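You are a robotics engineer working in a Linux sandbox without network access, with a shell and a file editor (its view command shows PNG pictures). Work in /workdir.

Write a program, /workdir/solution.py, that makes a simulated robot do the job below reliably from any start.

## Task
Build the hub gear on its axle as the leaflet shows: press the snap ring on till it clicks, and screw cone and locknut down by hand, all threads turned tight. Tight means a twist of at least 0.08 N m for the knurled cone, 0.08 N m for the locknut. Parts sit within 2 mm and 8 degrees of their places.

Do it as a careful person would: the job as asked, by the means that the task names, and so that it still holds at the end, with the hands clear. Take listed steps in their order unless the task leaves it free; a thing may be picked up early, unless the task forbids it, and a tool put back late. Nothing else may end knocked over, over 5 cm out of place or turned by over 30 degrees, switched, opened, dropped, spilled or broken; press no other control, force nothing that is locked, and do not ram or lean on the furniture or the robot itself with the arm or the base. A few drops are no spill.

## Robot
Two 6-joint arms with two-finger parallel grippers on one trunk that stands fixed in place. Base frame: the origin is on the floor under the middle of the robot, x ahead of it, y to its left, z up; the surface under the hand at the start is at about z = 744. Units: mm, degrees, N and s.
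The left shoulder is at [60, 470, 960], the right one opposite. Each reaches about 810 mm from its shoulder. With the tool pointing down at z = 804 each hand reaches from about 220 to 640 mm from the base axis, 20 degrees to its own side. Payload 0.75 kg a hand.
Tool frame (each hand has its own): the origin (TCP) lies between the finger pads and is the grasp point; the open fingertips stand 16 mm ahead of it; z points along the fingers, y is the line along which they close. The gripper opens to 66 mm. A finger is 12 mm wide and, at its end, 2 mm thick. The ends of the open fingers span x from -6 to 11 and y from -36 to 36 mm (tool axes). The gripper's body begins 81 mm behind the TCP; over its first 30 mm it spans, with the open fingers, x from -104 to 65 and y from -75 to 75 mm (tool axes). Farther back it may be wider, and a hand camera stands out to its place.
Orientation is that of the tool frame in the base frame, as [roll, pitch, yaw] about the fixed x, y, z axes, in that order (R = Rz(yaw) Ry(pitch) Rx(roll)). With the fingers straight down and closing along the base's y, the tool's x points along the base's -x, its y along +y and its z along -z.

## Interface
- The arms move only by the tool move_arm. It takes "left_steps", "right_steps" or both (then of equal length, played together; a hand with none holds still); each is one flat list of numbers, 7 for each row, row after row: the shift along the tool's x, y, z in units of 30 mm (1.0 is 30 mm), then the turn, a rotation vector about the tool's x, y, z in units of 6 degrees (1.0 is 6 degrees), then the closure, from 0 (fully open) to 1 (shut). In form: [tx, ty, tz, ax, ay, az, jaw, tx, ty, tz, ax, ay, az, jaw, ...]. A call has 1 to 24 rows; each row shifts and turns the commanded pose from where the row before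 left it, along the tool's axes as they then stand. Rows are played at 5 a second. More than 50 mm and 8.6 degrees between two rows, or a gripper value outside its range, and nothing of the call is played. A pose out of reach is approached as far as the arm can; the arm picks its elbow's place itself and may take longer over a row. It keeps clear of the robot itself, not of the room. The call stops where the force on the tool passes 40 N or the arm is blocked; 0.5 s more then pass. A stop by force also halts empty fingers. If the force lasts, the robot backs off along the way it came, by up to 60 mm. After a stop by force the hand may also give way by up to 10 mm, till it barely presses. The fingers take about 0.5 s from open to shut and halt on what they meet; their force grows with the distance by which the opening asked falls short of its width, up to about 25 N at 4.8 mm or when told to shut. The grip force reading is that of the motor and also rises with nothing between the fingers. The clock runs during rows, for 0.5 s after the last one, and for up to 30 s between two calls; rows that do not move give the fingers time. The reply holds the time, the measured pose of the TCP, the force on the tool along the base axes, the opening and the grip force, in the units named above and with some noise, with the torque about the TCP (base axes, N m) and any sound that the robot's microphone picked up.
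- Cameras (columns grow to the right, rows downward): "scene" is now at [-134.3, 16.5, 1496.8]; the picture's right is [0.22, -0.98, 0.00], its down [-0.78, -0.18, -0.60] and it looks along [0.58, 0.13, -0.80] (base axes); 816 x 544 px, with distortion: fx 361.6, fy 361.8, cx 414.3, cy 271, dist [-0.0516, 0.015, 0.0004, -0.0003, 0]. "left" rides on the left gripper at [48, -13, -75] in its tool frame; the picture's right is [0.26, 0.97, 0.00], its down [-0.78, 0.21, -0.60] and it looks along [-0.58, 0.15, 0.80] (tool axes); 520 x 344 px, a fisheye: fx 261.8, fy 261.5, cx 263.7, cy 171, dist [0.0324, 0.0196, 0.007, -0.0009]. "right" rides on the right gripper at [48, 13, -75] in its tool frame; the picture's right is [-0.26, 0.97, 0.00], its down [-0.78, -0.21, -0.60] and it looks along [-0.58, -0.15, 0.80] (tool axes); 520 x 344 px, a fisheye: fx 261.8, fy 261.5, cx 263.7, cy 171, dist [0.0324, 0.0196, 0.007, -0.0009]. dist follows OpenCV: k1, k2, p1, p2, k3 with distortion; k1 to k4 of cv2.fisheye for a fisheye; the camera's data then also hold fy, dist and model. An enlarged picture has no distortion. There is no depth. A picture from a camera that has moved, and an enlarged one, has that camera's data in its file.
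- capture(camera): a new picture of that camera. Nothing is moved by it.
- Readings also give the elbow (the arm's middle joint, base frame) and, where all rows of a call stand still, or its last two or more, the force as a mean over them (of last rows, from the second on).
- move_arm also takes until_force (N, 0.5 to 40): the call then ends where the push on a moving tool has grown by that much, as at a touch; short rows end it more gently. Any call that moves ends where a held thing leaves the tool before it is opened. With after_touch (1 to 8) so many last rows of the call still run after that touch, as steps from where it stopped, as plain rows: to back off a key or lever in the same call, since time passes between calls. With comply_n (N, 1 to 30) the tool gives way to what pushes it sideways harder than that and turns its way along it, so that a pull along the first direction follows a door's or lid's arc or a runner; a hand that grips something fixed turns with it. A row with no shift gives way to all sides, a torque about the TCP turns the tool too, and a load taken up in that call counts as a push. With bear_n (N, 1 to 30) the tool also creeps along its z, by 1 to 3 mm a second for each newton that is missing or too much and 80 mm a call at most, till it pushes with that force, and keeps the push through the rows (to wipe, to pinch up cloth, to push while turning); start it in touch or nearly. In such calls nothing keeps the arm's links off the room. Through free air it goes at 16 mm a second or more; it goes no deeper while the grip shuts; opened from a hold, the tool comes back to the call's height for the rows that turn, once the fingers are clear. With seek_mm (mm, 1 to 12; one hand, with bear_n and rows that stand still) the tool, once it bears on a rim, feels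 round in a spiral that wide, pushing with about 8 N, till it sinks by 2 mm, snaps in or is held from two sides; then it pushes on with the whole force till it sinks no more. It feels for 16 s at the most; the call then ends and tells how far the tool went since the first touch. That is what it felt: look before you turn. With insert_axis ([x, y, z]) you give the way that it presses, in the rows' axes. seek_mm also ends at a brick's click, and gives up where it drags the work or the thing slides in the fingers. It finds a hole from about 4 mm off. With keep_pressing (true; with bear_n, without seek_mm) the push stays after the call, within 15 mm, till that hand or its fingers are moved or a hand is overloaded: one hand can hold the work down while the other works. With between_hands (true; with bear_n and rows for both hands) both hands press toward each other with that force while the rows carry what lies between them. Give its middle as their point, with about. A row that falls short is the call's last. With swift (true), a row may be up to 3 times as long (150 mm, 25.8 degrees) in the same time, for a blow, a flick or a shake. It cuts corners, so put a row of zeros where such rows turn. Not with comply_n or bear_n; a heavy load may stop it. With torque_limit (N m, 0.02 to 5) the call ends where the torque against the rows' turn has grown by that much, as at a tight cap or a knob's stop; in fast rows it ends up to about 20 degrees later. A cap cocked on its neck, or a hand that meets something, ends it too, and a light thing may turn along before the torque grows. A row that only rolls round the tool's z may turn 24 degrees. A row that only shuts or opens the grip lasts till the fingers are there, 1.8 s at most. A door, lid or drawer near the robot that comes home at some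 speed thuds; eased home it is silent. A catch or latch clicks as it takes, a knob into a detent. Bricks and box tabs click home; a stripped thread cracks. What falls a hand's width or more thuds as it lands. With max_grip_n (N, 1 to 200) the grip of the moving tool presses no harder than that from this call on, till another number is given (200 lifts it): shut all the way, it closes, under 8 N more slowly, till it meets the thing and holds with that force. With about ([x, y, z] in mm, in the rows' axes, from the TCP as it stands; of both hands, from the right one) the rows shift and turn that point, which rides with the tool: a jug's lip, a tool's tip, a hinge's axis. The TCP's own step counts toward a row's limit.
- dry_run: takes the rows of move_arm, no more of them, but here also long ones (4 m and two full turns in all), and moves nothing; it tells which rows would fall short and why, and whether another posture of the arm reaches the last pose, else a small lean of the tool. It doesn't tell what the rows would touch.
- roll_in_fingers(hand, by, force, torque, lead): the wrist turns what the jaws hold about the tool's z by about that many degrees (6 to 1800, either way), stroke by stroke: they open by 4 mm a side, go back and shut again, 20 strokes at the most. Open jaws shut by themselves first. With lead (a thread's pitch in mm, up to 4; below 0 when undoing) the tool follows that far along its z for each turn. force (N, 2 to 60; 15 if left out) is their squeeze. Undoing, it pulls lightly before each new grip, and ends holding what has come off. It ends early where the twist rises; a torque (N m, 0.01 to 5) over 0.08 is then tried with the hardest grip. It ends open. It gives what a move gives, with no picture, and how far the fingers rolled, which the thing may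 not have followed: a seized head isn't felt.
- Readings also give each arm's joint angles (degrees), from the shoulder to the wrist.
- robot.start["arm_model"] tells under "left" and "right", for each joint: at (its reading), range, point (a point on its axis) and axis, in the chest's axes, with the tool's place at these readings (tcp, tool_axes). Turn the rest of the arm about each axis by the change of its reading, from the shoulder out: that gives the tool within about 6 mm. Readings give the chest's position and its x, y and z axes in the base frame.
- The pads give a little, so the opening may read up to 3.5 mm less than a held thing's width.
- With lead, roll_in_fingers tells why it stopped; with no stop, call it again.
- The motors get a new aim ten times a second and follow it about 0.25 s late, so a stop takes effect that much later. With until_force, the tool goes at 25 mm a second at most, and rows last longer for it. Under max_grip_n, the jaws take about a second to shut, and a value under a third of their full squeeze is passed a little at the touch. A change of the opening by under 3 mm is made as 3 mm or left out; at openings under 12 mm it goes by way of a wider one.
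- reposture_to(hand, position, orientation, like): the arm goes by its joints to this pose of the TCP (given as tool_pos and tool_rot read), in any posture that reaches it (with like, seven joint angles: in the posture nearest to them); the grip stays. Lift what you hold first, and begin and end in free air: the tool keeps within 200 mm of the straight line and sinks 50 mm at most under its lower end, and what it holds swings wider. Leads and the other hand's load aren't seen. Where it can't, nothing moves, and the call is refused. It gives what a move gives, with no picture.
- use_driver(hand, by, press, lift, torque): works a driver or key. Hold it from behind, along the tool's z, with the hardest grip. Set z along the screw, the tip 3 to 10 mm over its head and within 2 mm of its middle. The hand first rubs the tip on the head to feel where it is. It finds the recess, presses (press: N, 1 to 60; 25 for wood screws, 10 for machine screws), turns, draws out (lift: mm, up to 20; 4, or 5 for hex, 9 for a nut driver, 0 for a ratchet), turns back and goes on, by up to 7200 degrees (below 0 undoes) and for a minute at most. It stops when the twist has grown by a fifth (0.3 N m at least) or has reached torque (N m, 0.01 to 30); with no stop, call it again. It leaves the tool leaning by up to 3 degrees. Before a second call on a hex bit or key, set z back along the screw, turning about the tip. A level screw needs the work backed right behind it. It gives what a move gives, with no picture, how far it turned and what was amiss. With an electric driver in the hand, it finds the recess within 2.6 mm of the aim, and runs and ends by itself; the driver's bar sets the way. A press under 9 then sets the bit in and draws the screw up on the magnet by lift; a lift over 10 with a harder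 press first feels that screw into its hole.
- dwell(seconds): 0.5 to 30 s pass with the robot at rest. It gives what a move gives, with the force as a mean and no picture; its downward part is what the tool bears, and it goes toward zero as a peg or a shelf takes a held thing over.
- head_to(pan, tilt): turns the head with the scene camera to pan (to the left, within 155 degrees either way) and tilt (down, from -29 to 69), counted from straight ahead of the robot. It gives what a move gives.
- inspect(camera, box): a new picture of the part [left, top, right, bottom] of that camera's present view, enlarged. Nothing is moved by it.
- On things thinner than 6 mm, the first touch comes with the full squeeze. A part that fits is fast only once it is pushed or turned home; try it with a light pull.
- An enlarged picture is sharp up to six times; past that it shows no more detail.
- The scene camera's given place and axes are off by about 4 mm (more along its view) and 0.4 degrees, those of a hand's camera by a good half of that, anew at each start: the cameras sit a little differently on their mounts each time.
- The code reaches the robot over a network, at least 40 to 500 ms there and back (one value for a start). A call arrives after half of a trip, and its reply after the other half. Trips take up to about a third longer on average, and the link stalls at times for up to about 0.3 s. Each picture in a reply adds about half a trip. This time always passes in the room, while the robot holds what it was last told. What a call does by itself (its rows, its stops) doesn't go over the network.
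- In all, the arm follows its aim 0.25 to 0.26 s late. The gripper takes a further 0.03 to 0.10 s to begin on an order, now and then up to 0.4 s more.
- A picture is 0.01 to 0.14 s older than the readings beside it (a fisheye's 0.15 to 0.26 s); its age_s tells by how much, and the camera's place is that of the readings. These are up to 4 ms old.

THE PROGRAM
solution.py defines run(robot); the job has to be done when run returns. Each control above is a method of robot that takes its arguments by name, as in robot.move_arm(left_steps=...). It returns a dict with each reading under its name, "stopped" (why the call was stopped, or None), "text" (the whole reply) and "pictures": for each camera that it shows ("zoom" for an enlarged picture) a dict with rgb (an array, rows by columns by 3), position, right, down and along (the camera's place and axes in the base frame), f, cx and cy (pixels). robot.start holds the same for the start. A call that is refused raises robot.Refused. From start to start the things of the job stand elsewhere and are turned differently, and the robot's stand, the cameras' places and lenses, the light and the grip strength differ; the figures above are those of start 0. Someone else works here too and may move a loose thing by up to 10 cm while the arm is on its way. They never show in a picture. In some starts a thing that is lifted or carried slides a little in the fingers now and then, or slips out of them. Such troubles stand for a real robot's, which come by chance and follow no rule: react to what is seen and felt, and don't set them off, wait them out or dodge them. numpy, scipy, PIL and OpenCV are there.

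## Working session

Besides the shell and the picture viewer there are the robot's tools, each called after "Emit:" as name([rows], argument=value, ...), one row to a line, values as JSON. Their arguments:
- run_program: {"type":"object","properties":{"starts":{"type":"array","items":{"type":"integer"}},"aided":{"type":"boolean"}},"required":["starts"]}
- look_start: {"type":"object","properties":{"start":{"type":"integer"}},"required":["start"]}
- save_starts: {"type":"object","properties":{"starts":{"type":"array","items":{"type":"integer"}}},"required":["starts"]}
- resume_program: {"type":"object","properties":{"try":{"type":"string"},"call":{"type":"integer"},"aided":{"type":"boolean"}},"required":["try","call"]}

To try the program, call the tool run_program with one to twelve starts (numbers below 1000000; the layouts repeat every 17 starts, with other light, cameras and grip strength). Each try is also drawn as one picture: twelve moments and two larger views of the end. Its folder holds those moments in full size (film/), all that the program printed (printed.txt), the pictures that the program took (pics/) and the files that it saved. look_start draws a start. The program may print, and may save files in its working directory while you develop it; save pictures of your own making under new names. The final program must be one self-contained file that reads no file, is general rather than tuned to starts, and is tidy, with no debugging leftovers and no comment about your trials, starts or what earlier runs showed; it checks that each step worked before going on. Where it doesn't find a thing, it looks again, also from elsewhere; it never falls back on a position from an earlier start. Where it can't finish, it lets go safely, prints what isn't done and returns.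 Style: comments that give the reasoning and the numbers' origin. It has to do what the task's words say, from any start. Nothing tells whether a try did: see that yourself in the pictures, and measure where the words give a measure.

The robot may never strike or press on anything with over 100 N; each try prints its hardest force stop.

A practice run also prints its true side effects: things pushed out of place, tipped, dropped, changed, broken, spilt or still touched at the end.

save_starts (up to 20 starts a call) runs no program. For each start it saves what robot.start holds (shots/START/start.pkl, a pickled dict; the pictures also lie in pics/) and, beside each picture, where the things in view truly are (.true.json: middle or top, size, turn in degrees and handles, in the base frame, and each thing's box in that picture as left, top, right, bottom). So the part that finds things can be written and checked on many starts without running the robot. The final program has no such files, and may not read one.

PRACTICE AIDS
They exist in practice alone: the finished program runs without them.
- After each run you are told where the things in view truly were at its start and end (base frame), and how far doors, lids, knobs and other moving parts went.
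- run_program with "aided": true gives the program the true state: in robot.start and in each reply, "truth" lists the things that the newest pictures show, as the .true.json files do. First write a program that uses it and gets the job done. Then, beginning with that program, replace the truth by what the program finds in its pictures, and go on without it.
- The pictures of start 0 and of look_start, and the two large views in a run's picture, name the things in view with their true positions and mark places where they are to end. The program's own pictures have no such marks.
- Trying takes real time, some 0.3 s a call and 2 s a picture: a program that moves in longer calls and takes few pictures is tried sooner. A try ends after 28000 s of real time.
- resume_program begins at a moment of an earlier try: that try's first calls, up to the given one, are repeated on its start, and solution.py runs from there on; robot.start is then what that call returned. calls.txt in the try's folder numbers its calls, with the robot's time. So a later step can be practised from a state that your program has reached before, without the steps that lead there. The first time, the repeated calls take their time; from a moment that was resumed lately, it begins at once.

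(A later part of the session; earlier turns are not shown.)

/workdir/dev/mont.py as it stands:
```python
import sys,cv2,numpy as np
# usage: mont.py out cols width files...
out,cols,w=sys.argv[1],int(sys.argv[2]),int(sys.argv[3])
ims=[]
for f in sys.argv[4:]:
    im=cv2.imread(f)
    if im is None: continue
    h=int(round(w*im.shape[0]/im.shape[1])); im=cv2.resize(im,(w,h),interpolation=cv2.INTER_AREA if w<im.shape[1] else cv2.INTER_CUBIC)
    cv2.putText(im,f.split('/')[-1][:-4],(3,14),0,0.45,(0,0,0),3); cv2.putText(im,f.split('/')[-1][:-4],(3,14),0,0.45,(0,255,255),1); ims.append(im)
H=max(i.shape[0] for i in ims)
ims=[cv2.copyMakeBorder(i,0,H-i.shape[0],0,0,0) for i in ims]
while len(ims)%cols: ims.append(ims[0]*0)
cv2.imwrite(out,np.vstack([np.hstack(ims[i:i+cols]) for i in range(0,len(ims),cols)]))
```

Emit:
run_program(starts=[99,100,101,102,103,104,105,106,107,108,109,110])

```text
start 99: the program ran to its end; ended at 2338 s after 1498 calls; force stops 0; side effects: none; picture: runs/060_start99/film.png
truly, at the start (base frame, mm): ball cage middle [335.0, 238.0, 753.0], turned -90.0 degrees; ball cage middle [335.0, 175.0, 753.0], turned -90.0 degrees; planet carrier middle [410.0, 188.0, 753.0], turned -90.0 degrees; planet pin middle [335.0, 207.0, 754.0], turned 7.0 degrees; planet gear middle [288.0, 105.0, 749.0], turned -102.0 degrees; planet pin middle [281.0, 165.0, 754.0], turned 8.0 degrees; planet gear middle [301.0, 38.0, 749.0], turned -88.0 degrees; planet pin middle [426.0, 132.0, 754.0], turned 100.0 degrees; planet gear middle [288.0, -5.0, 749.0], turned -104.0 degrees; gear ring middle [506.0, 215.0, 755.0], turned -100.0 degrees; pawl middle [453.0, 130.0, 750.0], turned -54.0 degrees; pawl middle [465.0, -48.0,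 750.0], turned 172.0 degrees; bronze clutch middle [344.0, 130.0, 750.0], turned -86.0 degrees; ball ring middle [524.0, 110.0, 753.0], turned -30.0 degrees; sprocket driver middle [429.0, 2.0, 755.0], turned -91.0 degrees; dust ring middle [492.0, -95.0, 753.0], turned -90.0 degrees
truly, at the end (base frame, mm): ball cage middle [432.0, 70.0, 825.0], turned 155.0 degrees; ball cage middle [432.0, 70.0, 776.0], turned 123.0 degrees; planet carrier middle [432.0, 70.0, 784.0], turned -90.0 degrees; planet gear middle [424.0, 85.0, 794.0], turned -169.0 degrees; planet gear middle [424.0, 55.0, 794.0], turned -19.0 degrees; planet gear middle [448.0, 70.0, 794.0], turned -91.0 degrees; gear ring middle [431.0, 70.0, 800.0], turned -90.0 degrees; pawl middle [449.0, 70.0, 812.0], turned -91.0 degrees; bronze clutch middle [432.0, 70.0, 812.0], turned -178.0 degrees; ball ring middle [432.0, 70.0, 815.0], turned 16.0 degrees; sprocket driver middle [432.0, 70.0, 831.0], turned -90.0 degrees; dust ring middle [432.0, 71.0, 833.0], turned -23.0 degrees; three-lug sprocket middle [432.0, 70.0, 836.0], turned -90.0 degrees; snap ring middle [432.0, 70.0, 840.0], turned -139.0 degrees; knurled cone middle [432.0, 70.0, 847.0], turned -38.0 degrees; locknut middle [432.0, 70.0, 856.0], turned -150.0 degrees
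Done: the hub is built, the snap ring has clicked, and cone and locknut are tight.

start 100: the program ran to its end; ended at 2300 s after 1507 calls; force stops 0; side effects: none; picture: runs/060_start100/film.png
truly, at the start (base frame, mm): ball cage middle [335.0, 138.0, 753.0], turned -90.0 degrees; ball cage middle [286.0, 95.0, 751.0], turned -91.0 degrees; planet carrier middle [410.0, 88.0, 753.0], turned -90.0 degrees; planet gear middle [294.0, 31.0, 749.0], turned -96.0 degrees; planet pin middle [277.0, -55.0, 754.0], turned -159.0 degrees; planet gear middle [283.0, -169.0, 749.0], turned -103.0 degrees; planet gear middle [272.0, -98.0, 753.0], turned -90.0 degrees; gear ring middle [535.0, 118.0, 755.0], turned -97.0 degrees; pawl middle [284.0, -4.0, 750.0], turned -107.0 degrees; pawl middle [388.0, -209.0, 750.0], turned -127.0 degrees; bronze clutch middle [375.0, 31.0, 750.0], turned -90.0 degrees; ball ring middle [521.0, -14.0, 753.0], turned 102.0 degrees; sprocket driver middle [421.0, -117.0, 755.0], turned -66.0 degrees; dust ring middle [492.0, -195.0, 753.0], turned -96.0 degrees; three-lug sprocket middle [538.0, -100.0, 755.0], turned -90.0 degrees; snap ring middle [335.0, -190.0, 755.0], turned -90.0 degrees
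truly, at the end (base frame, mm): ball cage middle [432.0, -30.0, 825.0], turned -174.0 degrees; ball cage middle [432.0, -30.0, 776.0], turned -35.0 degrees; planet carrier middle [432.0, -30.0, 784.0], turned -89.0 degrees; planet gear middle [423.0, -15.0, 794.0], turned -138.0 degrees; planet pin middle [423.0, -15.0, 792.0], turned -127.0 degrees; planet gear middle [448.0, -29.0, 794.0], turned 78.0 degrees; planet gear middle [423.0, -44.0, 794.0], turned 139.0 degrees; gear ring middle [432.0, -30.0, 800.0], turned -90.0 degrees; pawl middle [415.0, -30.0, 812.0], turned 90.0 degrees; pawl middle [450.0, -30.0, 812.0], turned -90.0 degrees; bronze clutch middle [432.0, -30.0, 812.0], turned -90.0 degrees; ball ring middle [432.0, -30.0, 815.0], turned 107.0 degrees; sprocket driver middle [432.0, -30.0, 831.0], turned -90.0 degrees; dust ring middle [432.0, -30.0, 833.0], turned -73.0 degrees; three-lug sprocket middle [432.0, -30.0, 836.0], turned -90.0 degrees; snap ring middle [432.0, -30.0, 840.0], turned 59.0 degrees
T: the ball cage is not where it was.
Done: the hub is built, the snap ring has clicked, and cone and locknut are tight.

start 101: the program ran to its end; ended at 2137 s after 1698 calls; force stops 0; side effects: none; picture: runs/060_start101/film.png
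truly, at the start (base frame, mm): ball cage middle [335.0, 138.0, 753.0], turned -90.0 degrees; ball cage middle [335.0, 75.0, 753.0], turned -90.0 degrees; planet carrier middle [410.0, 88.0, 753.0], turned -90.0 degrees; planet gear middle [277.0, 33.0, 749.0], turned -98.0 degrees; planet pin middle [272.0, 98.0, 754.0], turned -90.0 degrees; planet gear middle [295.0, -133.0, 749.0], turned -113.0 degrees; planet gear middle [284.0, -78.0, 749.0], turned -91.0 degrees; gear ring middle [514.0, 140.0, 755.0], turned -89.0 degrees; pawl middle [470.0, 36.0, 750.0], turned 125.0 degrees; pawl middle [327.0, -104.0, 750.0], turned -108.0 degrees; bronze clutch middle [316.0, 14.0, 750.0], turned -96.0 degrees; ball ring middle [541.0, 7.0, 753.0], turned 117.0 degrees; sprocket driver middle [466.0, -111.0, 755.0], turned -82.0 degrees; dust ring middle [492.0, -195.0, 753.0], turned -90.0 degrees; three-lug sprocket middle [538.0, -100.0, 755.0], turned -90.0 degrees; snap ring middle [335.0, -190.0, 755.0], turned -90.0 degrees
truly, at the end (base frame, mm): ball cage middle [432.0, -30.0, 825.0], turned -132.0 degrees; ball cage middle [432.0, -30.0, 776.0], turned 19.0 degrees; planet carrier middle [432.0, -30.0, 784.0], turned 30.0 degrees; planet gear middle [424.0, -16.0, 794.0], turned -44.0 degrees; planet pin middle [449.0, -30.0, 792.0], turned 7.0 degrees; planet gear middle [423.0, -44.0, 794.0], turned -6.0 degrees; planet gear middle [449.0, -30.0, 794.0], turned -4.0 degrees; gear ring middle [431.0, -29.0, 800.0], turned -90.0 degrees; pawl middle [449.0, -29.0, 812.0], turned -91.0 degrees; bronze clutch middle [432.0, -30.0, 812.0], turned -91.0 degrees; ball ring middle [432.0, -30.0, 815.0], turned 122.0 degrees; sprocket driver middle [432.0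, -30.0, 831.0], turned -94.0 degrees; dust ring middle [432.0, -30.0, 833.0], turned -143.0 degrees; three-lug sprocket middle [432.0, -30.0, 836.0], turned -35.0 degrees; snap ring middle [432.0, -30.0, 840.0], turned -152.0 degrees; knurled cone middle [432.0, -30.0, 847.0], turned -47.0 degrees
T: the right arm was stopped: stopped in row 5 (right hand): the held thing left the tool.
Done: the hub is built, the snap ring has clicked, and cone and locknut are tight.

start 102: the program ran to its end; ended at 1760 s after 1379 calls; force stops 0; side effects: none; picture: runs/060_start102/film.png
truly, at the start (base frame, mm): ball cage middle [253.0, 239.0, 747.0], turned -91.0 degrees; ball cage middle [238.0, 179.0, 747.0], turned -112.0 degrees; planet carrier middle [360.0, 188.0, 753.0], turned -90.0 degrees; planet pin middle [277.0, -48.0, 754.0], turned -105.0 degrees; planet gear middle [222.0, 102.0, 753.0], turned -90.0 degrees; planet pin middle [360.0, -78.0, 754.0], turned -37.0 degrees; planet gear middle [238.0, 68.0, 749.0], turned -84.0 degrees; planet pin middle [361.0, 133.0, 754.0], turned 157.0 degrees; planet gear middle [236.0, -52.0, 749.0], turned -104.0 degrees; gear ring middle [452.0, 230.0, 755.0], turned -98.0 degrees; pawl middle [327.0, 36.0, 750.0], turned 143.0 degrees; pawl middle [331.0, -78.0, 750.0], turned -73.0 degrees; bronze clutch middle [286.0, 95.0, 752.0], turned -105.0 degrees; ball ring middle [477.0, 79.0, 753.0], turned -89.0 degrees; sprocket driver middle [369.0, -22.0, 755.0], turned -86.0 degrees; dust ring middle [442.0, -95.0, 753.0], turned -90.0 degrees
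truly, at the end (base frame, mm): ball cage middle [382.0, 70.0, 776.0], turned 15.0 degrees; ball cage middle [382.0, 70.0, 825.0], turned -48.0 degrees; planet carrier middle [382.0, 70.0, 784.0], turned 28.0 degrees; planet pin middle [374.0, 85.0, 792.0], turned -103.0 degrees; planet gear middle [398.0, 70.0, 794.0], turned -78.0 degrees; planet pin middle [373.0, 56.0, 792.0], turned 23.0 degrees; planet gear middle [374.0, 85.0, 794.0], turned 28.0 degrees; planet gear middle [373.0, 56.0, 794.0], turned 151.0 degrees; gear ring middle [382.0, 69.0, 800.0], turned -91.0 degrees; pawl middle [365.0, 70.0, 812.0], turned 87.0 degrees; pawl middle [400.0, 69.0, 812.0], turned -91.0 degrees; bronze clutch middle [382.0, 70.0, 812.0], turned 0.0 degrees; ball ring middle [382.0, 70.0, 815.0], turned -29.0 degrees; sprocket driver middle [382.0, 70.0, 831.0], turned -91.0 degrees; dust ring middle [382.0, 70.0, 833.0], turned -55.0 degrees; three-lug sprocket middle [382.0, 70.0, 836.0], turned -90.0 degrees
Done: the hub is built, the snap ring has clicked, and cone and locknut are tight.

start 103: the program ran to its end; ended at 1919 s after 1560 calls; force stops 0; side effects: none; picture: runs/060_start103/film.png
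truly, at the start (base frame, mm): ball cage middle [335.0, 138.0, 753.0], turned -87.0 degrees; ball cage middle [335.0, 75.0, 753.0], turned -90.0 degrees; planet carrier middle [410.0, 88.0, 753.0], turned -90.0 degrees; planet pin middle [479.0, 157.0, 754.0], turned 43.0 degrees; planet gear middle [304.0, 32.0, 749.0], turned -57.0 degrees; planet pin middle [309.0, -132.0, 754.0], turned -1.0 degrees; planet gear middle [322.0, -64.0, 749.0], turned -83.0 degrees; planet pin middle [359.0, -75.0, 754.0], turned 149.0 degrees; planet gear middle [286.0, -57.0, 749.0], turned -100.0 degrees; gear ring middle [533.0, 95.0, 755.0], turned -89.0 degrees; pawl middle [286.0, -167.0, 750.0], turned -98.0 degrees; pawl middle [430.0, -207.0, 750.0], turned -100.0 degrees; bronze clutch middle [374.0, 15.0, 750.0], turned -105.0 degrees; ball ring middle [526.0, 16.0, 753.0], turned 100.0 degrees; sprocket driver middle [426.0, -158.0, 755.0], turned -89.0 degrees; dust ring middle [492.0, -195.0, 753.0], turned -90.0 degrees
truly, at the end (base frame, mm): ball cage middle [432.0, -30.0, 825.0], turned 171.0 degrees; ball cage middle [432.0, -30.0, 776.0], turned 36.0 degrees; planet carrier middle [432.0, -30.0, 784.0], turned -89.0 degrees; planet gear middle [423.0, -16.0, 794.0], turned -98.0 degrees; planet pin middle [423.0, -16.0, 792.0], turned 12.0 degrees; planet gear middle [449.0, -29.0, 794.0], turned 56.0 degrees; planet pin middle [449.0, -29.0, 792.0], turned 8.0 degrees; planet gear middle [424.0, -44.0, 794.0], turned 1.0 degrees; gear ring middle [432.0, -30.0, 800.0], turned -90.0 degrees; pawl middle [415.0, -30.0, 812.0], turned 90.0 degrees; pawl middle [449.0, -30.0, 812.0], turned -90.0 degrees; bronze clutch middle [432.0, -30.0, 812.0], turned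 -88.0 degrees; ball ring middle [432.0, -30.0, 815.0], turned 90.0 degrees; sprocket driver middle [432.0, -30.0, 831.0], turned 31.0 degrees; dust ring middle [432.0, -30.0, 833.0], turned -48.0 degrees; three-lug sprocket middle [432.0, -30.0, 836.0], turned -89.0 degrees
Done: the hub is built, the snap ring has clicked, and cone and locknut are tight.

start 104: the program ran to its end; ended at 2301 s after 1615 calls; force stops 0; side effects: none; picture: runs/060_start104/film.png
truly, at the start (base frame, mm): ball cage middle [362.0, 82.0, 750.0], turned -82.0 degrees; ball cage middle [385.0, 25.0, 753.0], turned -90.0 degrees; planet carrier middle [460.0, 38.0, 753.0], turned -90.0 degrees; planet pin middle [402.0, -127.0, 754.0], turned -14.0 degrees; planet gear middle [332.0, -55.0, 751.0], turned -113.0 degrees; planet pin middle [426.0, -94.0, 754.0], turned -158.0 degrees; planet gear middle [322.0, -98.0, 753.0], turned -90.0 degrees; planet pin middle [479.0, -157.0, 754.0], turned 69.0 degrees; planet gear middle [328.0, -238.0, 749.0], turned -94.0 degrees; gear ring middle [561.0, 106.0, 755.0], turned 176.0 degrees; pawl middle [516.0, -181.0, 750.0], turned 172.0 degrees; pawl middle [448.0, -156.0, 750.0], turned 59.0 degrees; bronze clutch middle [385.0, -38.0, 754.0], turned -90.0 degrees; ball ring middle [548.0, -44.0, 753.0], turned -87.0 degrees; sprocket driver middle [442.0, -217.0, 755.0], turned -90.0 degrees; dust ring middle [542.0, -245.0, 753.0], turned -90.0 degrees
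truly, at the end (base frame, mm): ball cage middle [482.0, -80.0, 825.0], turned -42.0 degrees; ball cage middle [482.0, -80.0, 776.0], turned -93.0 degrees; planet carrier middle [482.0, -80.0, 784.0], turned 150.0 degrees; planet pin middle [473.0, -94.0, 792.0], turned 69.0 degrees; planet gear middle [473.0, -94.0, 794.0], turned -19.0 degrees; planet pin middle [474.0, -66.0, 792.0], turned 131.0 degrees; planet gear middle [499.0, -80.0, 794.0], turned -74.0 degrees; planet pin middle [499.0, -80.0, 792.0], turned -166.0 degrees; planet gear middle [474.0, -66.0, 794.0], turned 177.0 degrees; gear ring middle [481.0, -80.0, 800.0], turned 89.0 degrees; pawl middle [499.0, -80.0, 812.0], turned -91.0 degrees; bronze clutch middle [482.0, -80.0, 812.0], turned -88.0 degrees; ball ring middle [482.0, -80.0, 815.0], turned -94.0 degrees; sprocket driver middle [482.0, -80.0, 831.0], turned 30.0 degrees; dust ring middle [482.0, -80.0, 833.0], turned -95.0 degrees; three-lug sprocket middle [482.0, -80.0, 836.0], turned -89.0 degrees
Done: the hub is built, the snap ring has clicked, and cone and locknut are tight.

start 105: the program ran to its end; ended at 2622 s after 1222 calls; force stops 0; side effects: none; picture: runs/060_start105/film.png
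truly, at the start (base frame, mm): ball cage middle [435.0, 38.0, 753.0], turned -90.0 degrees; ball cage middle [435.0, -25.0, 753.0], turned -90.0 degrees; planet carrier middle [510.0, -12.0, 753.0], turned -90.0 degrees; planet pin middle [527.0, 37.0, 754.0], turned 54.0 degrees; planet gear middle [381.0, -60.0, 749.0], turned -104.0 degrees; planet pin middle [602.0, -27.0, 754.0], turned 53.0 degrees; planet gear middle [405.0, -120.0, 749.0], turned -87.0 degrees; planet pin middle [513.0, -278.0, 754.0], turned 53.0 degrees; planet gear middle [377.0, -186.0, 751.0], turned -97.0 degrees; gear ring middle [617.0, 31.0, 755.0], turned -104.0 degrees; pawl middle [559.0, -74.0, 750.0], turned -154.0 degrees; pawl middle [384.0, -280.0, 750.0], turned 45.0 degrees; bronze clutch middle [450.0, -74.0, 750.0], turned -101.0 degrees; ball ring middle [638.0, -114.0, 753.0], turned -115.0 degrees; sprocket driver middle [511.0, -221.0, 755.0], turned -54.0 degrees; dust ring middle [592.0, -295.0, 753.0], turned -90.0 degrees
truly, at the end (base frame, mm): ball cage middle [435.0, 38.0, 753.0], turned -90.0 degrees; ball cage middle [532.0, -130.0, 776.0], turned -83.0 degrees; planet carrier middle [532.0, -130.0, 784.0], turned 149.0 degrees; planet gear middle [549.0, -131.0, 794.0], turned -44.0 degrees; planet gear middle [524.0, -116.0, 794.0], turned 37.0 degrees; planet pin middle [549.0, -131.0, 792.0], turned -66.0 degrees; planet gear middle [523.0, -144.0, 794.0], turned -104.0 degrees; gear ring middle [533.0, -130.0, 800.0], turned -90.0 degrees; pawl middle [571.0, -74.0, 750.0], turned -157.0 degrees; pawl middle [515.0, -130.0, 812.0], turned 90.0 degrees; bronze clutch middle [450.0, -74.0, 750.0], turned -101.0 degrees; ball ring middle [638.0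, -114.0, 753.0], turned -115.0 degrees; sprocket driver middle [511.0, -221.0, 755.0], turned -54.0 degrees; dust ring middle [592.0, -295.0, 753.0], turned -90.0 degrees; three-lug sprocket middle [638.0, -200.0, 755.0], turned -90.0 degrees; snap ring middle [435.0, -290.0, 755.0], turned -90.0 degrees
T: the fingers did not get hold of the pawl.
T: no hand can take the pawl to its place.
T: no pawl is to be seen.
Not done: the pawl could not be fitted, so this and all later steps of the leaflet are left.

start 106: the program ran to its end; ended at 2101 s after 1411 calls; force stops 0; side effects: none; picture: runs/060_start106/film.png
truly, at the start (base frame, mm): ball cage middle [285.0, 138.0, 753.0], turned -90.0 degrees; ball cage middle [285.0, 75.0, 753.0], turned -90.0 degrees; planet carrier middle [360.0, 88.0, 753.0], turned -90.0 degrees; planet pin middle [274.0, -106.0, 754.0], turned -51.0 degrees; planet gear middle [235.0, 68.0, 749.0], turned -74.0 degrees; planet gear middle [233.0, 24.0, 749.0], turned -72.0 degrees; planet gear middle [242.0, -82.0, 749.0], turned -93.0 degrees; gear ring middle [448.0, 133.0, 755.0], turned -90.0 degrees; pawl middle [206.0, -183.0, 750.0], turned 19.0 degrees; pawl middle [350.0, -168.0, 750.0], turned 55.0 degrees; bronze clutch middle [325.0, 29.0, 750.0], turned -76.0 degrees; ball ring middle [451.0, -10.0, 753.0], turned -103.0 degrees; sprocket driver middle [401.0, -125.0, 755.0], turned -73.0 degrees; dust ring middle [442.0, -195.0, 753.0], turned -90.0 degrees; three-lug sprocket middle [488.0, -100.0, 755.0], turned -90.0 degrees; snap ring middle [285.0, -190.0, 755.0], turned -90.0 degrees
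truly, at the end (base frame, mm): ball cage middle [382.0, -30.0, 825.0], turned 145.0 degrees; ball cage middle [382.0, -30.0, 776.0], turned -133.0 degrees; planet carrier middle [382.0, -30.0, 784.0], turned -90.0 degrees; planet pin middle [399.0, -30.0, 792.0], turned 179.0 degrees; planet gear middle [373.0, -16.0, 794.0], turned 4.0 degrees; planet gear middle [374.0, -44.0, 794.0], turned 143.0 degrees; planet gear middle [398.0, -30.0, 794.0], turned -84.0 degrees; gear ring middle [382.0, -30.0, 800.0], turned -90.0 degrees; pawl middle [400.0, -30.0, 812.0], turned -90.0 degrees; pawl middle [365.0, -30.0, 812.0], turned 89.0 degrees; bronze clutch middle [382.0, -30.0, 812.0], turned -92.0 degrees; ball ring middle [382.0, -30.0, 815.0], turned -30.0 degrees; sprocket driver middle [382.0, -30.0, 831.0], turned -91.0 degrees; dust ring middle [382.0, -30.0, 833.0], turned -30.0 degrees; three-lug sprocket middle [382.0, -30.0, 836.0], turned -91.0 degrees; snap ring middle [382.0, -30.0, 840.0], turned 47.0 degrees
Done: the hub is built, the snap ring has clicked, and cone and locknut are tight.

start 107: the program ran to its end; ended at 2065 s after 1647 calls; force stops 0; side effects: none; picture: runs/060_start107/film.png
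truly, at the start (base frame, mm): ball cage middle [385.0, 88.0, 753.0], turned -90.0 degrees; ball cage middle [341.0, 27.0, 747.0], turned -87.0 degrees; planet carrier middle [460.0, 37.0, 753.0], turned -97.0 degrees; planet gear middle [323.0, -36.0, 751.0], turned -94.0 degrees; planet pin middle [424.0, -147.0, 754.0], turned -28.0 degrees; planet gear middle [345.0, -183.0, 749.0], turned -96.0 degrees; planet pin middle [450.0, 90.0, 754.0], turned -145.0 degrees; planet gear middle [322.0, -148.0, 753.0], turned -90.0 degrees; gear ring middle [541.0, 84.0, 755.0], turned -99.0 degrees; pawl middle [477.0, -233.0, 750.0], turned 79.0 degrees; bronze clutch middle [377.0, -20.0, 752.0], turned -86.0 degrees; ball ring middle [587.0, -9.0, 753.0], turned 23.0 degrees; sprocket driver middle [477.0, -159.0, 755.0], turned -102.0 degrees; dust ring middle [542.0, -245.0, 753.0], turned -90.0 degrees; three-lug sprocket middle [588.0, -150.0, 755.0], turned -90.0 degrees; snap ring middle [385.0, -240.0, 755.0], turned -90.0 degrees
truly, at the end (base frame, mm): ball cage middle [482.0, -80.0, 825.0], turned -53.0 degrees; ball cage middle [482.0, -80.0, 776.0], turned -166.0 degrees; planet carrier middle [482.0, -80.0, 784.0], turned 149.0 degrees; planet gear middle [498.0, -80.0, 794.0], turned -175.0 degrees; planet pin middle [474.0, -65.0, 792.0], turned 179.0 degrees; planet gear middle [474.0, -94.0, 794.0], turned 4.0 degrees; planet gear middle [474.0, -66.0, 794.0], turned -161.0 degrees; gear ring middle [481.0, -80.0, 800.0], turned -90.0 degrees; pawl middle [499.0, -80.0, 812.0], turned -90.0 degrees; bronze clutch middle [482.0, -80.0, 812.0], turned 180.0 degrees; ball ring middle [482.0, -80.0, 815.0], turned 5.0 degrees; sprocket driver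 middle [482.0, -80.0, 831.0], turned -89.0 degrees; dust ring middle [482.0, -80.0, 833.0], turned -107.0 degrees; three-lug sprocket middle [482.0, -80.0, 836.0], turned -89.0 degrees; snap ring middle [482.0, -80.0, 840.0], turned 132.0 degrees; knurled cone middle [482.0, -80.0, 847.0], turned -53.0 degrees
T: the fingers did not get hold of the pawl.
T: the right arm was stopped: stopped in row 4 (right hand): the held thing left the tool.
Done: the hub is built, the snap ring has clicked, and cone and locknut are tight.

start 108: the program ran to its end; ended at 1918 s after 1493 calls; force stops 0; side effects: none; picture: runs/060_start108/film.png
truly, at the start (base frame, mm): ball cage middle [335.0, 238.0, 753.0], turned -90.0 degrees; ball cage middle [335.0, 175.0, 753.0], turned -90.0 degrees; planet carrier middle [410.0, 188.0, 753.0], turned -90.0 degrees; planet pin middle [383.0, 237.0, 754.0], turned -141.0 degrees; planet gear middle [292.0, 143.0, 749.0], turned -97.0 degrees; planet pin middle [346.0, 110.0, 754.0], turned -50.0 degrees; planet gear middle [346.0, 80.0, 749.0], turned -100.0 degrees; planet pin middle [353.0, 140.0, 754.0], turned 60.0 degrees; planet gear middle [287.0, -60.0, 749.0], turned -90.0 degrees; gear ring middle [503.0, 240.0, 755.0], turned -95.0 degrees; pawl middle [390.0, 127.0, 750.0], turned 110.0 degrees; pawl middle [553.0, -64.0, 750.0], turned -74.0 degrees; bronze clutch middle [430.0, -6.0, 750.0], turned -86.0 degrees; ball ring middle [516.0, 133.0, 753.0], turned 62.0 degrees; sprocket driver middle [402.0, -78.0, 755.0], turned -86.0 degrees; dust ring middle [492.0, -95.0, 753.0], turned -90.0 degrees
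truly, at the end (base frame, mm): ball cage middle [432.0, 70.0, 776.0], turned 123.0 degrees; ball cage middle [432.0, 70.0, 825.0], turned 78.0 degrees; planet carrier middle [432.0, 70.0, 784.0], turned 29.0 degrees; planet gear middle [424.0, 85.0, 794.0], turned 34.0 degrees; planet pin middle [449.0, 70.0, 792.0], turned -47.0 degrees; planet gear middle [423.0, 56.0, 794.0], turned 155.0 degrees; planet pin middle [424.0, 85.0, 792.0], turned -54.0 degrees; planet gear middle [448.0, 70.0, 794.0], turned -43.0 degrees; gear ring middle [432.0, 69.0, 800.0], turned -89.0 degrees; pawl middle [414.0, 69.0, 812.0], turned 91.0 degrees; bronze clutch middle [432.0, 70.0, 812.0], turned -91.0 degrees; ball ring middle [432.0, 70.0, 815.0], turned 66.0 degrees; sprocket driver middle [432.0, 70.0, 831.0], turned -89.0 degrees; dust ring middle [432.0, 70.0, 833.0], turned -49.0 degrees; three-lug sprocket middle [432.0, 70.0, 836.0], turned -89.0 degrees; snap ring middle [432.0, 70.0, 840.0], turned -71.0 degrees
T: the left arm was stopped: stopped in row 6 (left hand): the held thing left the tool.
Done: the hub is built, the snap ring has clicked, and cone and locknut are tight.

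start 109: the program ran to its end; ended at 2910 s after 2024 calls; force stops 0; side effects: none; picture: runs/060_start109/film.png
truly, at the start (base frame, mm): ball cage middle [385.0, 138.0, 753.0], turned -90.0 degrees; ball cage middle [385.0, 75.0, 753.0], turned -90.0 degrees; planet carrier middle [460.0, 88.0, 753.0], turned -90.0 degrees; planet gear middle [342.0, 50.0, 749.0], turned -68.0 degrees; planet gear middle [418.0, 18.0, 749.0], turned -90.0 degrees; planet gear middle [326.0, -34.0, 749.0], turned -85.0 degrees; gear ring middle [555.0, 123.0, 755.0], turned -95.0 degrees; pawl middle [339.0, -179.0, 750.0], turned 70.0 degrees; bronze clutch middle [365.0, -4.0, 750.0], turned -106.0 degrees; ball ring middle [595.0, 17.0, 753.0], turned -113.0 degrees; sprocket driver middle [457.0, -177.0, 755.0], turned -87.0 degrees; dust ring middle [542.0, -195.0, 753.0], turned -90.0 degrees; three-lug sprocket middle [588.0, -100.0, 755.0], turned -90.0 degrees; snap ring middle [385.0, -190.0, 755.0], turned -90.0 degrees; knurled cone middle [452.0, -121.0, 748.0], turned -81.0 degrees; locknut middle [408.0, -126.0, 748.0], turned -72.0 degrees
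truly, at the end (base frame, mm): ball cage middle [482.0, -30.0, 825.0], turned -162.0 degrees; ball cage middle [482.0, -30.0, 776.0], turned 51.0 degrees; planet carrier middle [482.0, -30.0, 784.0], turned 31.0 degrees; planet gear middle [473.0, -16.0, 794.0], turned -128.0 degrees; planet gear middle [499.0, -30.0, 794.0], turned -116.0 degrees; planet gear middle [474.0, -44.0, 794.0], turned -109.0 degrees; gear ring middle [482.0, -30.0, 800.0], turned -90.0 degrees; pawl middle [500.0, -30.0, 812.0], turned -90.0 degrees; bronze clutch middle [482.0, -30.0, 812.0], turned -177.0 degrees; ball ring middle [482.0, -30.0, 815.0], turned -96.0 degrees; sprocket driver middle [482.0, -30.0, 831.0], turned 31.0 degrees; dust ring middle [482.0, -30.0, 833.0], turned -47.0 degrees; three-lug sprocket middle [482.0, -30.0, 836.0], turned -89.0 degrees; snap ring middle [482.0, -30.0, 840.0], turned 110.0 degrees; knurled cone middle [482.0, -30.0, 847.0], turned -116.0 degrees; locknut middle [482.0, -30.0, 856.0], turned 15.0 degrees
T: the right arm was stopped: stopped in row 6 (right hand): the held thing left the tool.
Done: the hub is built, the snap ring has clicked, and cone and locknut are tight.

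start 110: the program ran to its end; ended at 1700 s after 1443 calls; force stops 0; side effects: none; picture: runs/060_start110/film.png
truly, at the start (base frame, mm): ball cage middle [335.0, 38.0, 753.0], turned -90.0 degrees; ball cage middle [286.0, -44.0, 751.0], turned -86.0 degrees; planet carrier middle [410.0, -12.0, 753.0], turned -90.0 degrees; planet pin middle [344.0, -11.0, 754.0], turned -8.0 degrees; planet gear middle [294.0, -113.0, 749.0], turned -64.0 degrees; planet pin middle [413.0, -60.0, 754.0], turned 21.0 degrees; planet gear middle [367.0, -114.0, 749.0], turned -75.0 degrees; planet pin middle [483.0, -55.0, 754.0], turned -61.0 degrees; planet gear middle [399.0, -209.0, 749.0], turned -73.0 degrees; gear ring middle [489.0, 18.0, 755.0], turned -164.0 degrees; pawl middle [477.0, -96.0, 750.0], turned 160.0 degrees; pawl middle [485.0, -180.0, 750.0], turned -99.0 degrees; bronze clutch middle [332.0, -69.0, 752.0], turned -79.0 degrees; ball ring middle [536.0, -80.0, 753.0], turned -91.0 degrees; sprocket driver middle [418.0, -275.0, 755.0], turned -72.0 degrees; dust ring middle [492.0, -295.0, 753.0], turned -90.0 degrees
truly, at the end (base frame, mm): ball cage middle [432.0, -130.0, 825.0], turned -162.0 degrees; ball cage middle [432.0, -130.0, 776.0], turned -18.0 degrees; planet carrier middle [432.0, -130.0, 784.0], turned -91.0 degrees; planet gear middle [423.0, -144.0, 794.0], turned 38.0 degrees; planet gear middle [448.0, -130.0, 794.0], turned 160.0 degrees; planet gear middle [424.0, -116.0, 794.0], turned -79.0 degrees; gear ring middle [432.0, -131.0, 800.0], turned -90.0 degrees; bronze clutch middle [432.0, -130.0, 812.0], turned -179.0 degrees; ball ring middle [432.0, -130.0, 815.0], turned 175.0 degrees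; sprocket driver middle [432.0, -130.0, 831.0], turned 149.0 degrees; dust ring middle [432.0, -130.0, 833.0], turned -54.0 degrees; three-lug sprocket middle [432.0, -130.0, 836.0], turned -91.0 degrees; snap ring middle [432.0, -130.0, 840.0], turned -84.0 degrees; knurled cone middle [432.0, -130.0, 847.0], turned 176.0 degrees; locknut middle [432.0, -130.0, 856.0], turned 30.0 degrees; fifteen-tooth cog middle [358.0, -402.0, 761.0], turned -90.0 degrees
Done: the hub is built, the snap ring has clicked, and cone and locknut are tight.
```

```bash
cd /workdir; echo ==109; grep -A1 "twists" runs/060_start109/log.txt | tail -n 14 | cut -c1-170; tail -n 3 runs/060_start109/log.txt; echo ==101; grep -n "three-lug\|Trouble" runs/060_start101/log.txt | cut -c1-170
```

```text
==109
    twists 0.01 -0.03 0.05 0.06 w 16.1  [ 1.13 -1.38  0.04]
    left 0.1 turns 5.8 tight False
--
    twists 0.03 0.07 0.05 0.12 w 16.1  [ 1.   -1.26  0.13]
    left 0.3 turns 6.0 tight False
--
    twists 0.12 0.36 0.28 0.26 0.18 0.03 w 17.9  [ 0.48 -1.55 -0.08]
    left 0.3 turns 6.2 tight False
--
    twists 0.36 0.3 0.21 0.16 0.05 0.18 w 16.1  [-0.44 -1.16 -0.61]
    left -0.3 turns 6.3 tight False
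--
    twists 0.4 0.29 0.24 w 18.2  [0.72 0.58 0.04]
    left -0.6 turns 6.7 tight True
    left -0.6 turns 6.7 tight True
    check locknut score 0.81 [-0.22 -0.3   0.72 -0.07  0.09 24.33]
Done: the hub is built, the snap ring has clicked, and cone and locknut are tight.
==101
3:   lost ['ball cage', 'ball cage', 'planet carrier', 'planet pin', 'planet pin', 'planet pin', 'planet gear', 'planet gear', 'planet gear', 'gear ring', 'pawl', 'pawl',
7:   found three-lug sprocket 1.15 [105.39 -69.65   9.89] -91 0
339:  choose three-lug sprocket direct 5.5 pick 1.5 seat 3.7 lean 0
340:    loose three-lug sprocket score 0.92 lean 0 [ 0.26  0.27 -1.13] [ 537.28 -105.77  753.96]
341:  pick three-lug sprocket right cost 5.5 b 138 tilt 14 turn 240 lift 0.0 slope 0
345:    held three-lug sprocket score 0.90 w 55.8 [ 0.24  0.31 -0.24 -0.7   0.02  0.14]
356:Trouble: the right arm was stopped: stopped in row 5 (right hand): the held thing left the tool; the commanded pose is now the measured one.
359:   lost ['three-lug sprocket', 'locknut']
360:   found three-lug sprocket 1.03 [  75.35 -105.53    4.96] -21 11
363:   examine [ 506.26 -141.67  751.64] [('three-lug sprocket', 468, np.float64(0.8), 10, array([ 507., -142.,  750.]))]
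365:  choose three-lug sprocket direct 5.2 pick 1.2 seat 3.7 lean 10
366:    loose three-lug sprocket score 0.79 lean 10 [0.32 0.31 0.42] [ 507.43 -141.42  749.05]
367:  pick three-lug sprocket right cost 5.2 b 263 tilt -4 turn 240 lift 2.0 slope 0
372:    held three-lug sprocket score 0.78 w 55.5 [-0.77  0.3   0.13  0.34 -0.08  0.02]
373:    held three-lug sprocket score 0.65 w 55.5 [ 1.01 -0.03  0.41  0.27  1.8  -2.23]
378:    held three-lug sprocket score 0.65 w 55.5 [-0.01  0.   -0.06 -0.04 -1.14 -0.01]
384:    held three-lug sprocket score 0.67 w 55.5 [-0.01 -0.   -0.02 -0.   -0.57 -0.02]
389:    held three-lug sprocket score 0.66 w 55.5 [-0.    0.01 -0.04 -0.09 -0.94 -0.04]
394:    held three-lug sprocket score 0.68 w 55.5 [-0.01  0.02 -0.07 -0.1  -1.94 -0.01]
400:    held three-lug sprocket score 0.68 w 55.5 [-0.08  0.   -0.14  0.06 -2.57 -0.12]
405:    held three-lug sprocket score 0.64 w 55.5 [-0.14  0.   -0.12 -0.2  -3.63 -0.17]
410:    held three-lug sprocket score 0.79 w 55.5 [-0.01  0.01  0.05 -0.04 -0.1  -0.06]
411:    check three-lug sprocket score 0.81 [-0.13 -0.47  1.56  0.25  0.01 -0.27]
```

```bash
cd /workdir && n=$(grep -n "Trouble" runs/060_start105/log.txt | head -1 | cut -d: -f1); sed -n "$((n-22)),$((n+40))p" runs/060_start105/log.txt | cut -c1-190
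```

```text
    redo [0.5 2.8 0.1] [0.6 1.5 0.5] [ 0.3 -1.5  1. ]
    approach [-0.1  0.6  2.1] [0.4 1.6 0.2] [-0.3 -0.3 -0.5] [ 0.7  0.5 -1.2] elbow 116 [0.22 0.14 1.  ] 0.7
    shut: miss [ 0.3   0.81 -1.19] 
    shut: width 13.8 of 14.95
    held pawl score 0.78 w 13.8 [-0.35  0.05  0.94  0.4   0.    0.27]
    held pawl score 0.82 w 13.8 [ 0.08  0.01  0.   -0.15  0.11 -0.09]
    built gear ring score 0.75 [   0.15    0.69   -0.54    0.17    0.26 -179.53]
    redo [0.1 0.2 0.9] [0.1 1.3 0.6] [0.8 1.1 0.6]
    redo [0.1 1.1 1.6] [0.4 2.2 0.2] [-1.  -1.5  0.1]
    approach [-0.7  2.  -1.4] [-0.2  3.2 -1.5] [ 1.1 -0.7  2.4] [0.2 0.2 1. ] elbow 67 [0.04 0.14 1.  ] 0.8
    sink 4:0.0 -0:-0.4 [0.27 0.03]
    attempt 0: above -0.7 lift 1.0 mouth 5
    held pawl score 0.66 w 13.8 [-0.08  0.04  0.03 -0.06 -0.32  0.3 ]
    check pawl score 0.74 [ 0.44 -0.18  2.14 -0.32 -0.29 -0.2 ]
    built gear ring score 0.73 [   0.49    0.39   -0.9     0.19    0.22 -179.81]
== checkpoint 10_696 call 696
  choose pawl direct inf pick 8.0 seat 2.2 lean 0
    loose pawl score 0.86 lean 0 [0.33 1.44 0.14] [561.47 -76.2  745.03]
  pick pawl right cost 9.0 b 90 tilt 20 turn 0 lift 0.0 slope 22
    approach [-1.7  1.4 -6. ] [-0.8  1.4 -0.5] [-0.5  0.  -1.5] [1.7 0.9 1.2] elbow 39 [0.12 0.14 1.  ] 0.8
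    shut: miss [0.52 1.8  1.25] 
    shut: width 0.0 of 16
Trouble: the fingers did not get hold of the pawl.
== checkpoint t_707 call 707
   lost ['pawl', 'ball ring']
   found ball ring 1.02 [105.05  15.95  -0.14] 0 0
   found pawl 1.09 [38.73 55.62 -0.03] -158 0
   examine [ 639.39 -118.52  753.79] [('ball ring', 576, np.float64(0.72), 0, array([ 640., -118.,  754.]))]
   examine [573.42 -78.21 751.4 ] [('pawl', 211, np.float64(0.77), 0, array([574., -77., 750.]))]
   missing []
  choose pawl direct inf pick inf seat 2.2 lean 0
Trouble: no hand can take the pawl to its place.
== checkpoint t_736 call 736
   lost ['pawl']
   found pawl 0.99 [38.73 55.62 -0.03] -158 0
   examine [573.42 -78.22 751.39] [('pawl', 209, np.float64(0.75), 0, array([574., -77., 750.]))]
   missing []
  choose pawl direct inf pick inf seat 2.2 lean 0
Trouble: no hand can take the pawl to its place.
== checkpoint t_757 call 757
   lost ['pawl']
   found pawl 0.89 [38.65 55.59 -0.03] -157 0
   examine [573.34 -78.24 751.39] [('pawl', 206, np.float64(0.75), 0, array([574., -77., 750.]))]
   missing []
  choose pawl direct inf pick inf seat 2.2 lean 0
Trouble: no hand can take the pawl to its place.
== checkpoint t_778 call 778
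   lost ['pawl']
   examine [ 534.17 -133.47  818.99] []
   examine [ 528.39 -132.96  748.92] []
   examine [574.43 -77.93 748.92] [('pawl', 203, np.float64(0.73), 0, array([574., -77., 750.]))]
   examine [497.58 -15.51 748.92] []
   examine [ 570.49 -719.36  748.92] []
   examine [ 814.71 -820.07  748.92] []
   examine [ 691.79 -847.94  748.92] []
   examine [ 615.   -276.68  751.44] []
   missing ['pawl']
Trouble: no pawl is to be seen.
== checkpoint t_890 call 890
   lost ['pawl']
   examine [ 534.17 -133.47  818.99] []
   examine [ 525.65 -134.44  748.92] []
   examine [574.43 -77.93 748.92] [('pawl', 201, np.float64(0.72), 0, array([574., -77., 750.]))]
```

```bash
cd /workdir && sed -n "365,425p" runs/060_start101/log.txt | cut -c1-170; ls runs/060_start101/dbg | tail -n 60 | grep -i "sprock\|three" 
```

```text
  choose three-lug sprocket direct 5.2 pick 1.2 seat 3.7 lean 10
    loose three-lug sprocket score 0.79 lean 10 [0.32 0.31 0.42] [ 507.43 -141.42  749.05]
  pick three-lug sprocket right cost 5.2 b 263 tilt -4 turn 240 lift 2.0 slope 0
    redo [-2.3  1.4 -1.7] [-2.1  0.1 -1.5] [-2.  -0.1 -2.9]
    approach [ 0.6 -0.3 -1.6] [-1.3  0.7 -0.3] [ 0.3 -0.1  1.7] [0.5 0.7 0.1] elbow 79 [0.22 0.14 1.  ] 0.4
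    shut: miss [0.02 0.8  0.14] 
    shut: width 55.5 of 57
    held three-lug sprocket score 0.78 w 55.5 [-0.77  0.3   0.13  0.34 -0.08  0.02]
    held three-lug sprocket score 0.65 w 55.5 [ 1.01 -0.03  0.41  0.27  1.8  -2.23]
    built sprocket driver score 0.77 [  0.05  -0.46  -0.23  -0.26   0.16 119.69]
    approach [-0.6  0.3 -1.1] [-0.6  0.8  0.1] [-0.5 -0.  -0.7] [1.  0.5 1.2] elbow 47 [-0.07  0.14  1.  ] 0.6
    sink 5:0.0 1:3.4 -0:4.4 [0.81 1.75]
    attempt 0: above 4.0 lift 2.0 mouth 7
    held three-lug sprocket score 0.65 w 55.5 [-0.01  0.   -0.06 -0.04 -1.14 -0.01]
    built sprocket driver score 0.74 [  0.    -0.79  -0.1   -0.4    0.09 119.69]
    redo [-1.3 -0.2 -0.9] [-1.8 -0.2 -1.7] [-2.9  0.3 -2.6]
    approach [0.6 0.3 1.2] [1.  0.6 1. ] [-0.   0.2 -0.4] [-0.8 -0.4  0.3] elbow 50 [-0.06  0.14  1.  ] 0.7
    sink 4:0.0 -0:4.3 [0.58 0.38]
    attempt 1: above 4.1 lift 2.0 mouth 7
    held three-lug sprocket score 0.67 w 55.5 [-0.01 -0.   -0.02 -0.   -0.57 -0.02]
    built sprocket driver score 0.77 [ -0.02  -0.65  -0.27  -0.33   0.11 119.26]
    approach [ 0.3 -0.1 -1.2] [0.2 0.3 0.6] [-0.7  0.5  1.7] [-0.1 -0.6  0.5] elbow 49 [-0.06  0.14  1.  ] 0.6
    sink 4:0.0 -0:4.3 [1.82 0.81]
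    attempt 2: above 4.3 lift 2.0 mouth 7
    held three-lug sprocket score 0.66 w 55.5 [-0.    0.01 -0.04 -0.09 -0.94 -0.04]
    built sprocket driver score 0.79 [  0.09  -0.48  -0.08  -0.26   0.08 119.23]
    approach [-0.1  0.3 -0.8] [ 0.4 -0.6  0.3] [-0.4  0.3 -0.1] [-0.2  0.3  0.1] elbow 51 [-0.06  0.14  1.  ] 0.5
    sink 4:0.0 -0:3.8 [-0.06  0.89]
    attempt 3: above 3.5 lift 2.0 mouth 7
    held three-lug sprocket score 0.68 w 55.5 [-0.01  0.02 -0.07 -0.1  -1.94 -0.01]
    built sprocket driver score 0.81 [  0.1   -0.63  -0.03  -0.21   0.13 118.59]
    redo [-3.   0.8 -5. ] [-2.1 -0.6 -1.3] [-1.3 -0.   0.1]
    approach [-0.6  0.6 -0.4] [0.1 1.4 2.2] [-0.1  0.6  0.7] [ 0.3 -0.2  0.3] elbow 53 [-0.05  0.14  1.  ] 0.5
    sink 4:0.0 -0:4.2 -2:5.5 [1.55 0.36]
    attempt 4: above 3.5 lift 2.0 mouth 7
    held three-lug sprocket score 0.68 w 55.5 [-0.08  0.   -0.14  0.06 -2.57 -0.12]
    built sprocket driver score 0.80 [  0.1   -0.66  -0.    -0.31   0.14 118.53]
    approach [-0.5  0.4  2.3] [-0.1 -0.2  0.8] [ 0.6  0.7 -0.6] [-0.   0.4  0.1] elbow 55 [-0.04  0.14  1.  ] 0.5
    sink 4:0.0 -0:4.4 -2:5.4 [0.83 1.7 ]
    attempt 5: above 3.5 lift 2.0 mouth 7
    held three-lug sprocket score 0.64 w 55.5 [-0.14  0.   -0.12 -0.2  -3.63 -0.17]
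    built sprocket driver score 0.79 [ -0.11  -0.31  -0.2   -0.21   0.04 118.97]
    approach [-0.4  1.4 -0.5] [0.4 1.  0.8] [-0.2 -0.1  1.6] [-0.8  0.   0.8] elbow 59 [-0.03  0.14  1.  ] 0.6
    sink 5:0.0 0:3.9 -2:0.1 [-0.1  -0.66]
    attempt 6: above -1.8 lift 2.0 mouth 7
    held three-lug sprocket score 0.79 w 55.5 [-0.01  0.01  0.05 -0.04 -0.1  -0.06]
    check three-lug sprocket score 0.81 [-0.13 -0.47  1.56  0.25  0.01 -0.27]
== checkpoint 17_1033 call 1033
  choose snap ring direct 5.3 pick 2.5 seat 2.6 lean 1
    loose snap ring score 0.95 lean 0 [ 0.48 -1.15 -0.08] [ 333.13 -193.8   755.2 ]
    loose snap ring score 0.93 lean 1 [0.48 0.56 0.37] [ 333.61 -193.23  755.57]
  pick snap ring right cost 5.8 b 324 tilt -10 turn 270 lift 1.5 slope 0
    approach [ 1.1  0.4 -0.5] [-0.   0.5  0.8] [ 0.4 -0.8  0.5] [-0.1  0.3 -0.3] elbow 110 [0.22 0.14 1.  ] 0.6
    shut: miss [-0.25  0.19 -0.34] 
    shut: width 39.8 of 40.6
    held snap ring score 0.89 w 39.8 [-0.24  0.57  0.38 -0.76 -0.74 -0.07]
    held snap ring score 0.88 w 39.8 [-0.08 -0.17  0.12 -1.17 -0.99 -0.25]
    built sprocket driver score 0.74 [  0.12  -0.08  -0.3   -0.66   0.33 119.26]
    approach [ 0.  -0.1  0.8] [0.5 0.6 0.4] [-0.4  0.8  0.9] [-0.1 -0.8  0.6] elbow 63 [-0.02  0.14  1.  ] 0.6
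    sink 1:0.0 [ 0.49 -0.59]
    attempt 0: above 0.6 lift 1.5 mouth 2
161_far-three-lug-sprocket.jpg
162_held-three-lug-sprocket.jpg
163_held-three-lug-sprocket.jpg
164_built-sprocket-driver.jpg
165_held-three-lug-sprocket.jpg
166_built-sprocket-driver.jpg
167_held-three-lug-sprocket.jpg
168_built-sprocket-driver.jpg
169_held-three-lug-sprocket.jpg
170_built-sprocket-driver.jpg
171_held-three-lug-sprocket.jpg
172_built-sprocket-driver.jpg
173_held-three-lug-sprocket.jpg
174_built-sprocket-driver.jpg
175_held-three-lug-sprocket.jpg
176_built-sprocket-driver.jpg
177_held-three-lug-sprocket.jpg
178_check-three-lug-sprocket.jpg
183_built-sprocket-driver.jpg
```

```bash
cd /workdir && ls runs/060_start101/dbg | sed -n 145,166p | tr '\n' ' '; python3 dev/mont.py m0.jpg 3 520 $(ls runs/060_start101/dbg/*loose-three* | head -2) runs/060_start101/dbg/161_* runs/060_start101/dbg/162_* runs/060_start101/dbg/177_* runs/060_start101/dbg/178_*
```

```text
145_held-dust-ring.jpg 146_held-dust-ring.jpg 147_built-sprocket-driver.jpg 148_held-dust-ring.jpg 149_check-dust-ring.jpg 150_far-three-lug-sprocket.jpg 151_held-three-lug-sprocket.jpg 152_change.jpg 153_change.jpg 154_change.jpg 155_change.jpg 156_change.jpg 157_examine.jpg 158_examine.jpg 159_examine.jpg 160_examine.jpg 161_far-three-lug-sprocket.jpg 162_held-three-lug-sprocket.jpg 163_held-three-lug-sprocket.jpg 164_built-sprocket-driver.jpg 165_held-three-lug-sprocket.jpg 166_built-sprocket-driver.jpg ls: cannot access 'runs/060_start101/dbg/*loose-three*': No such file or directory
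```

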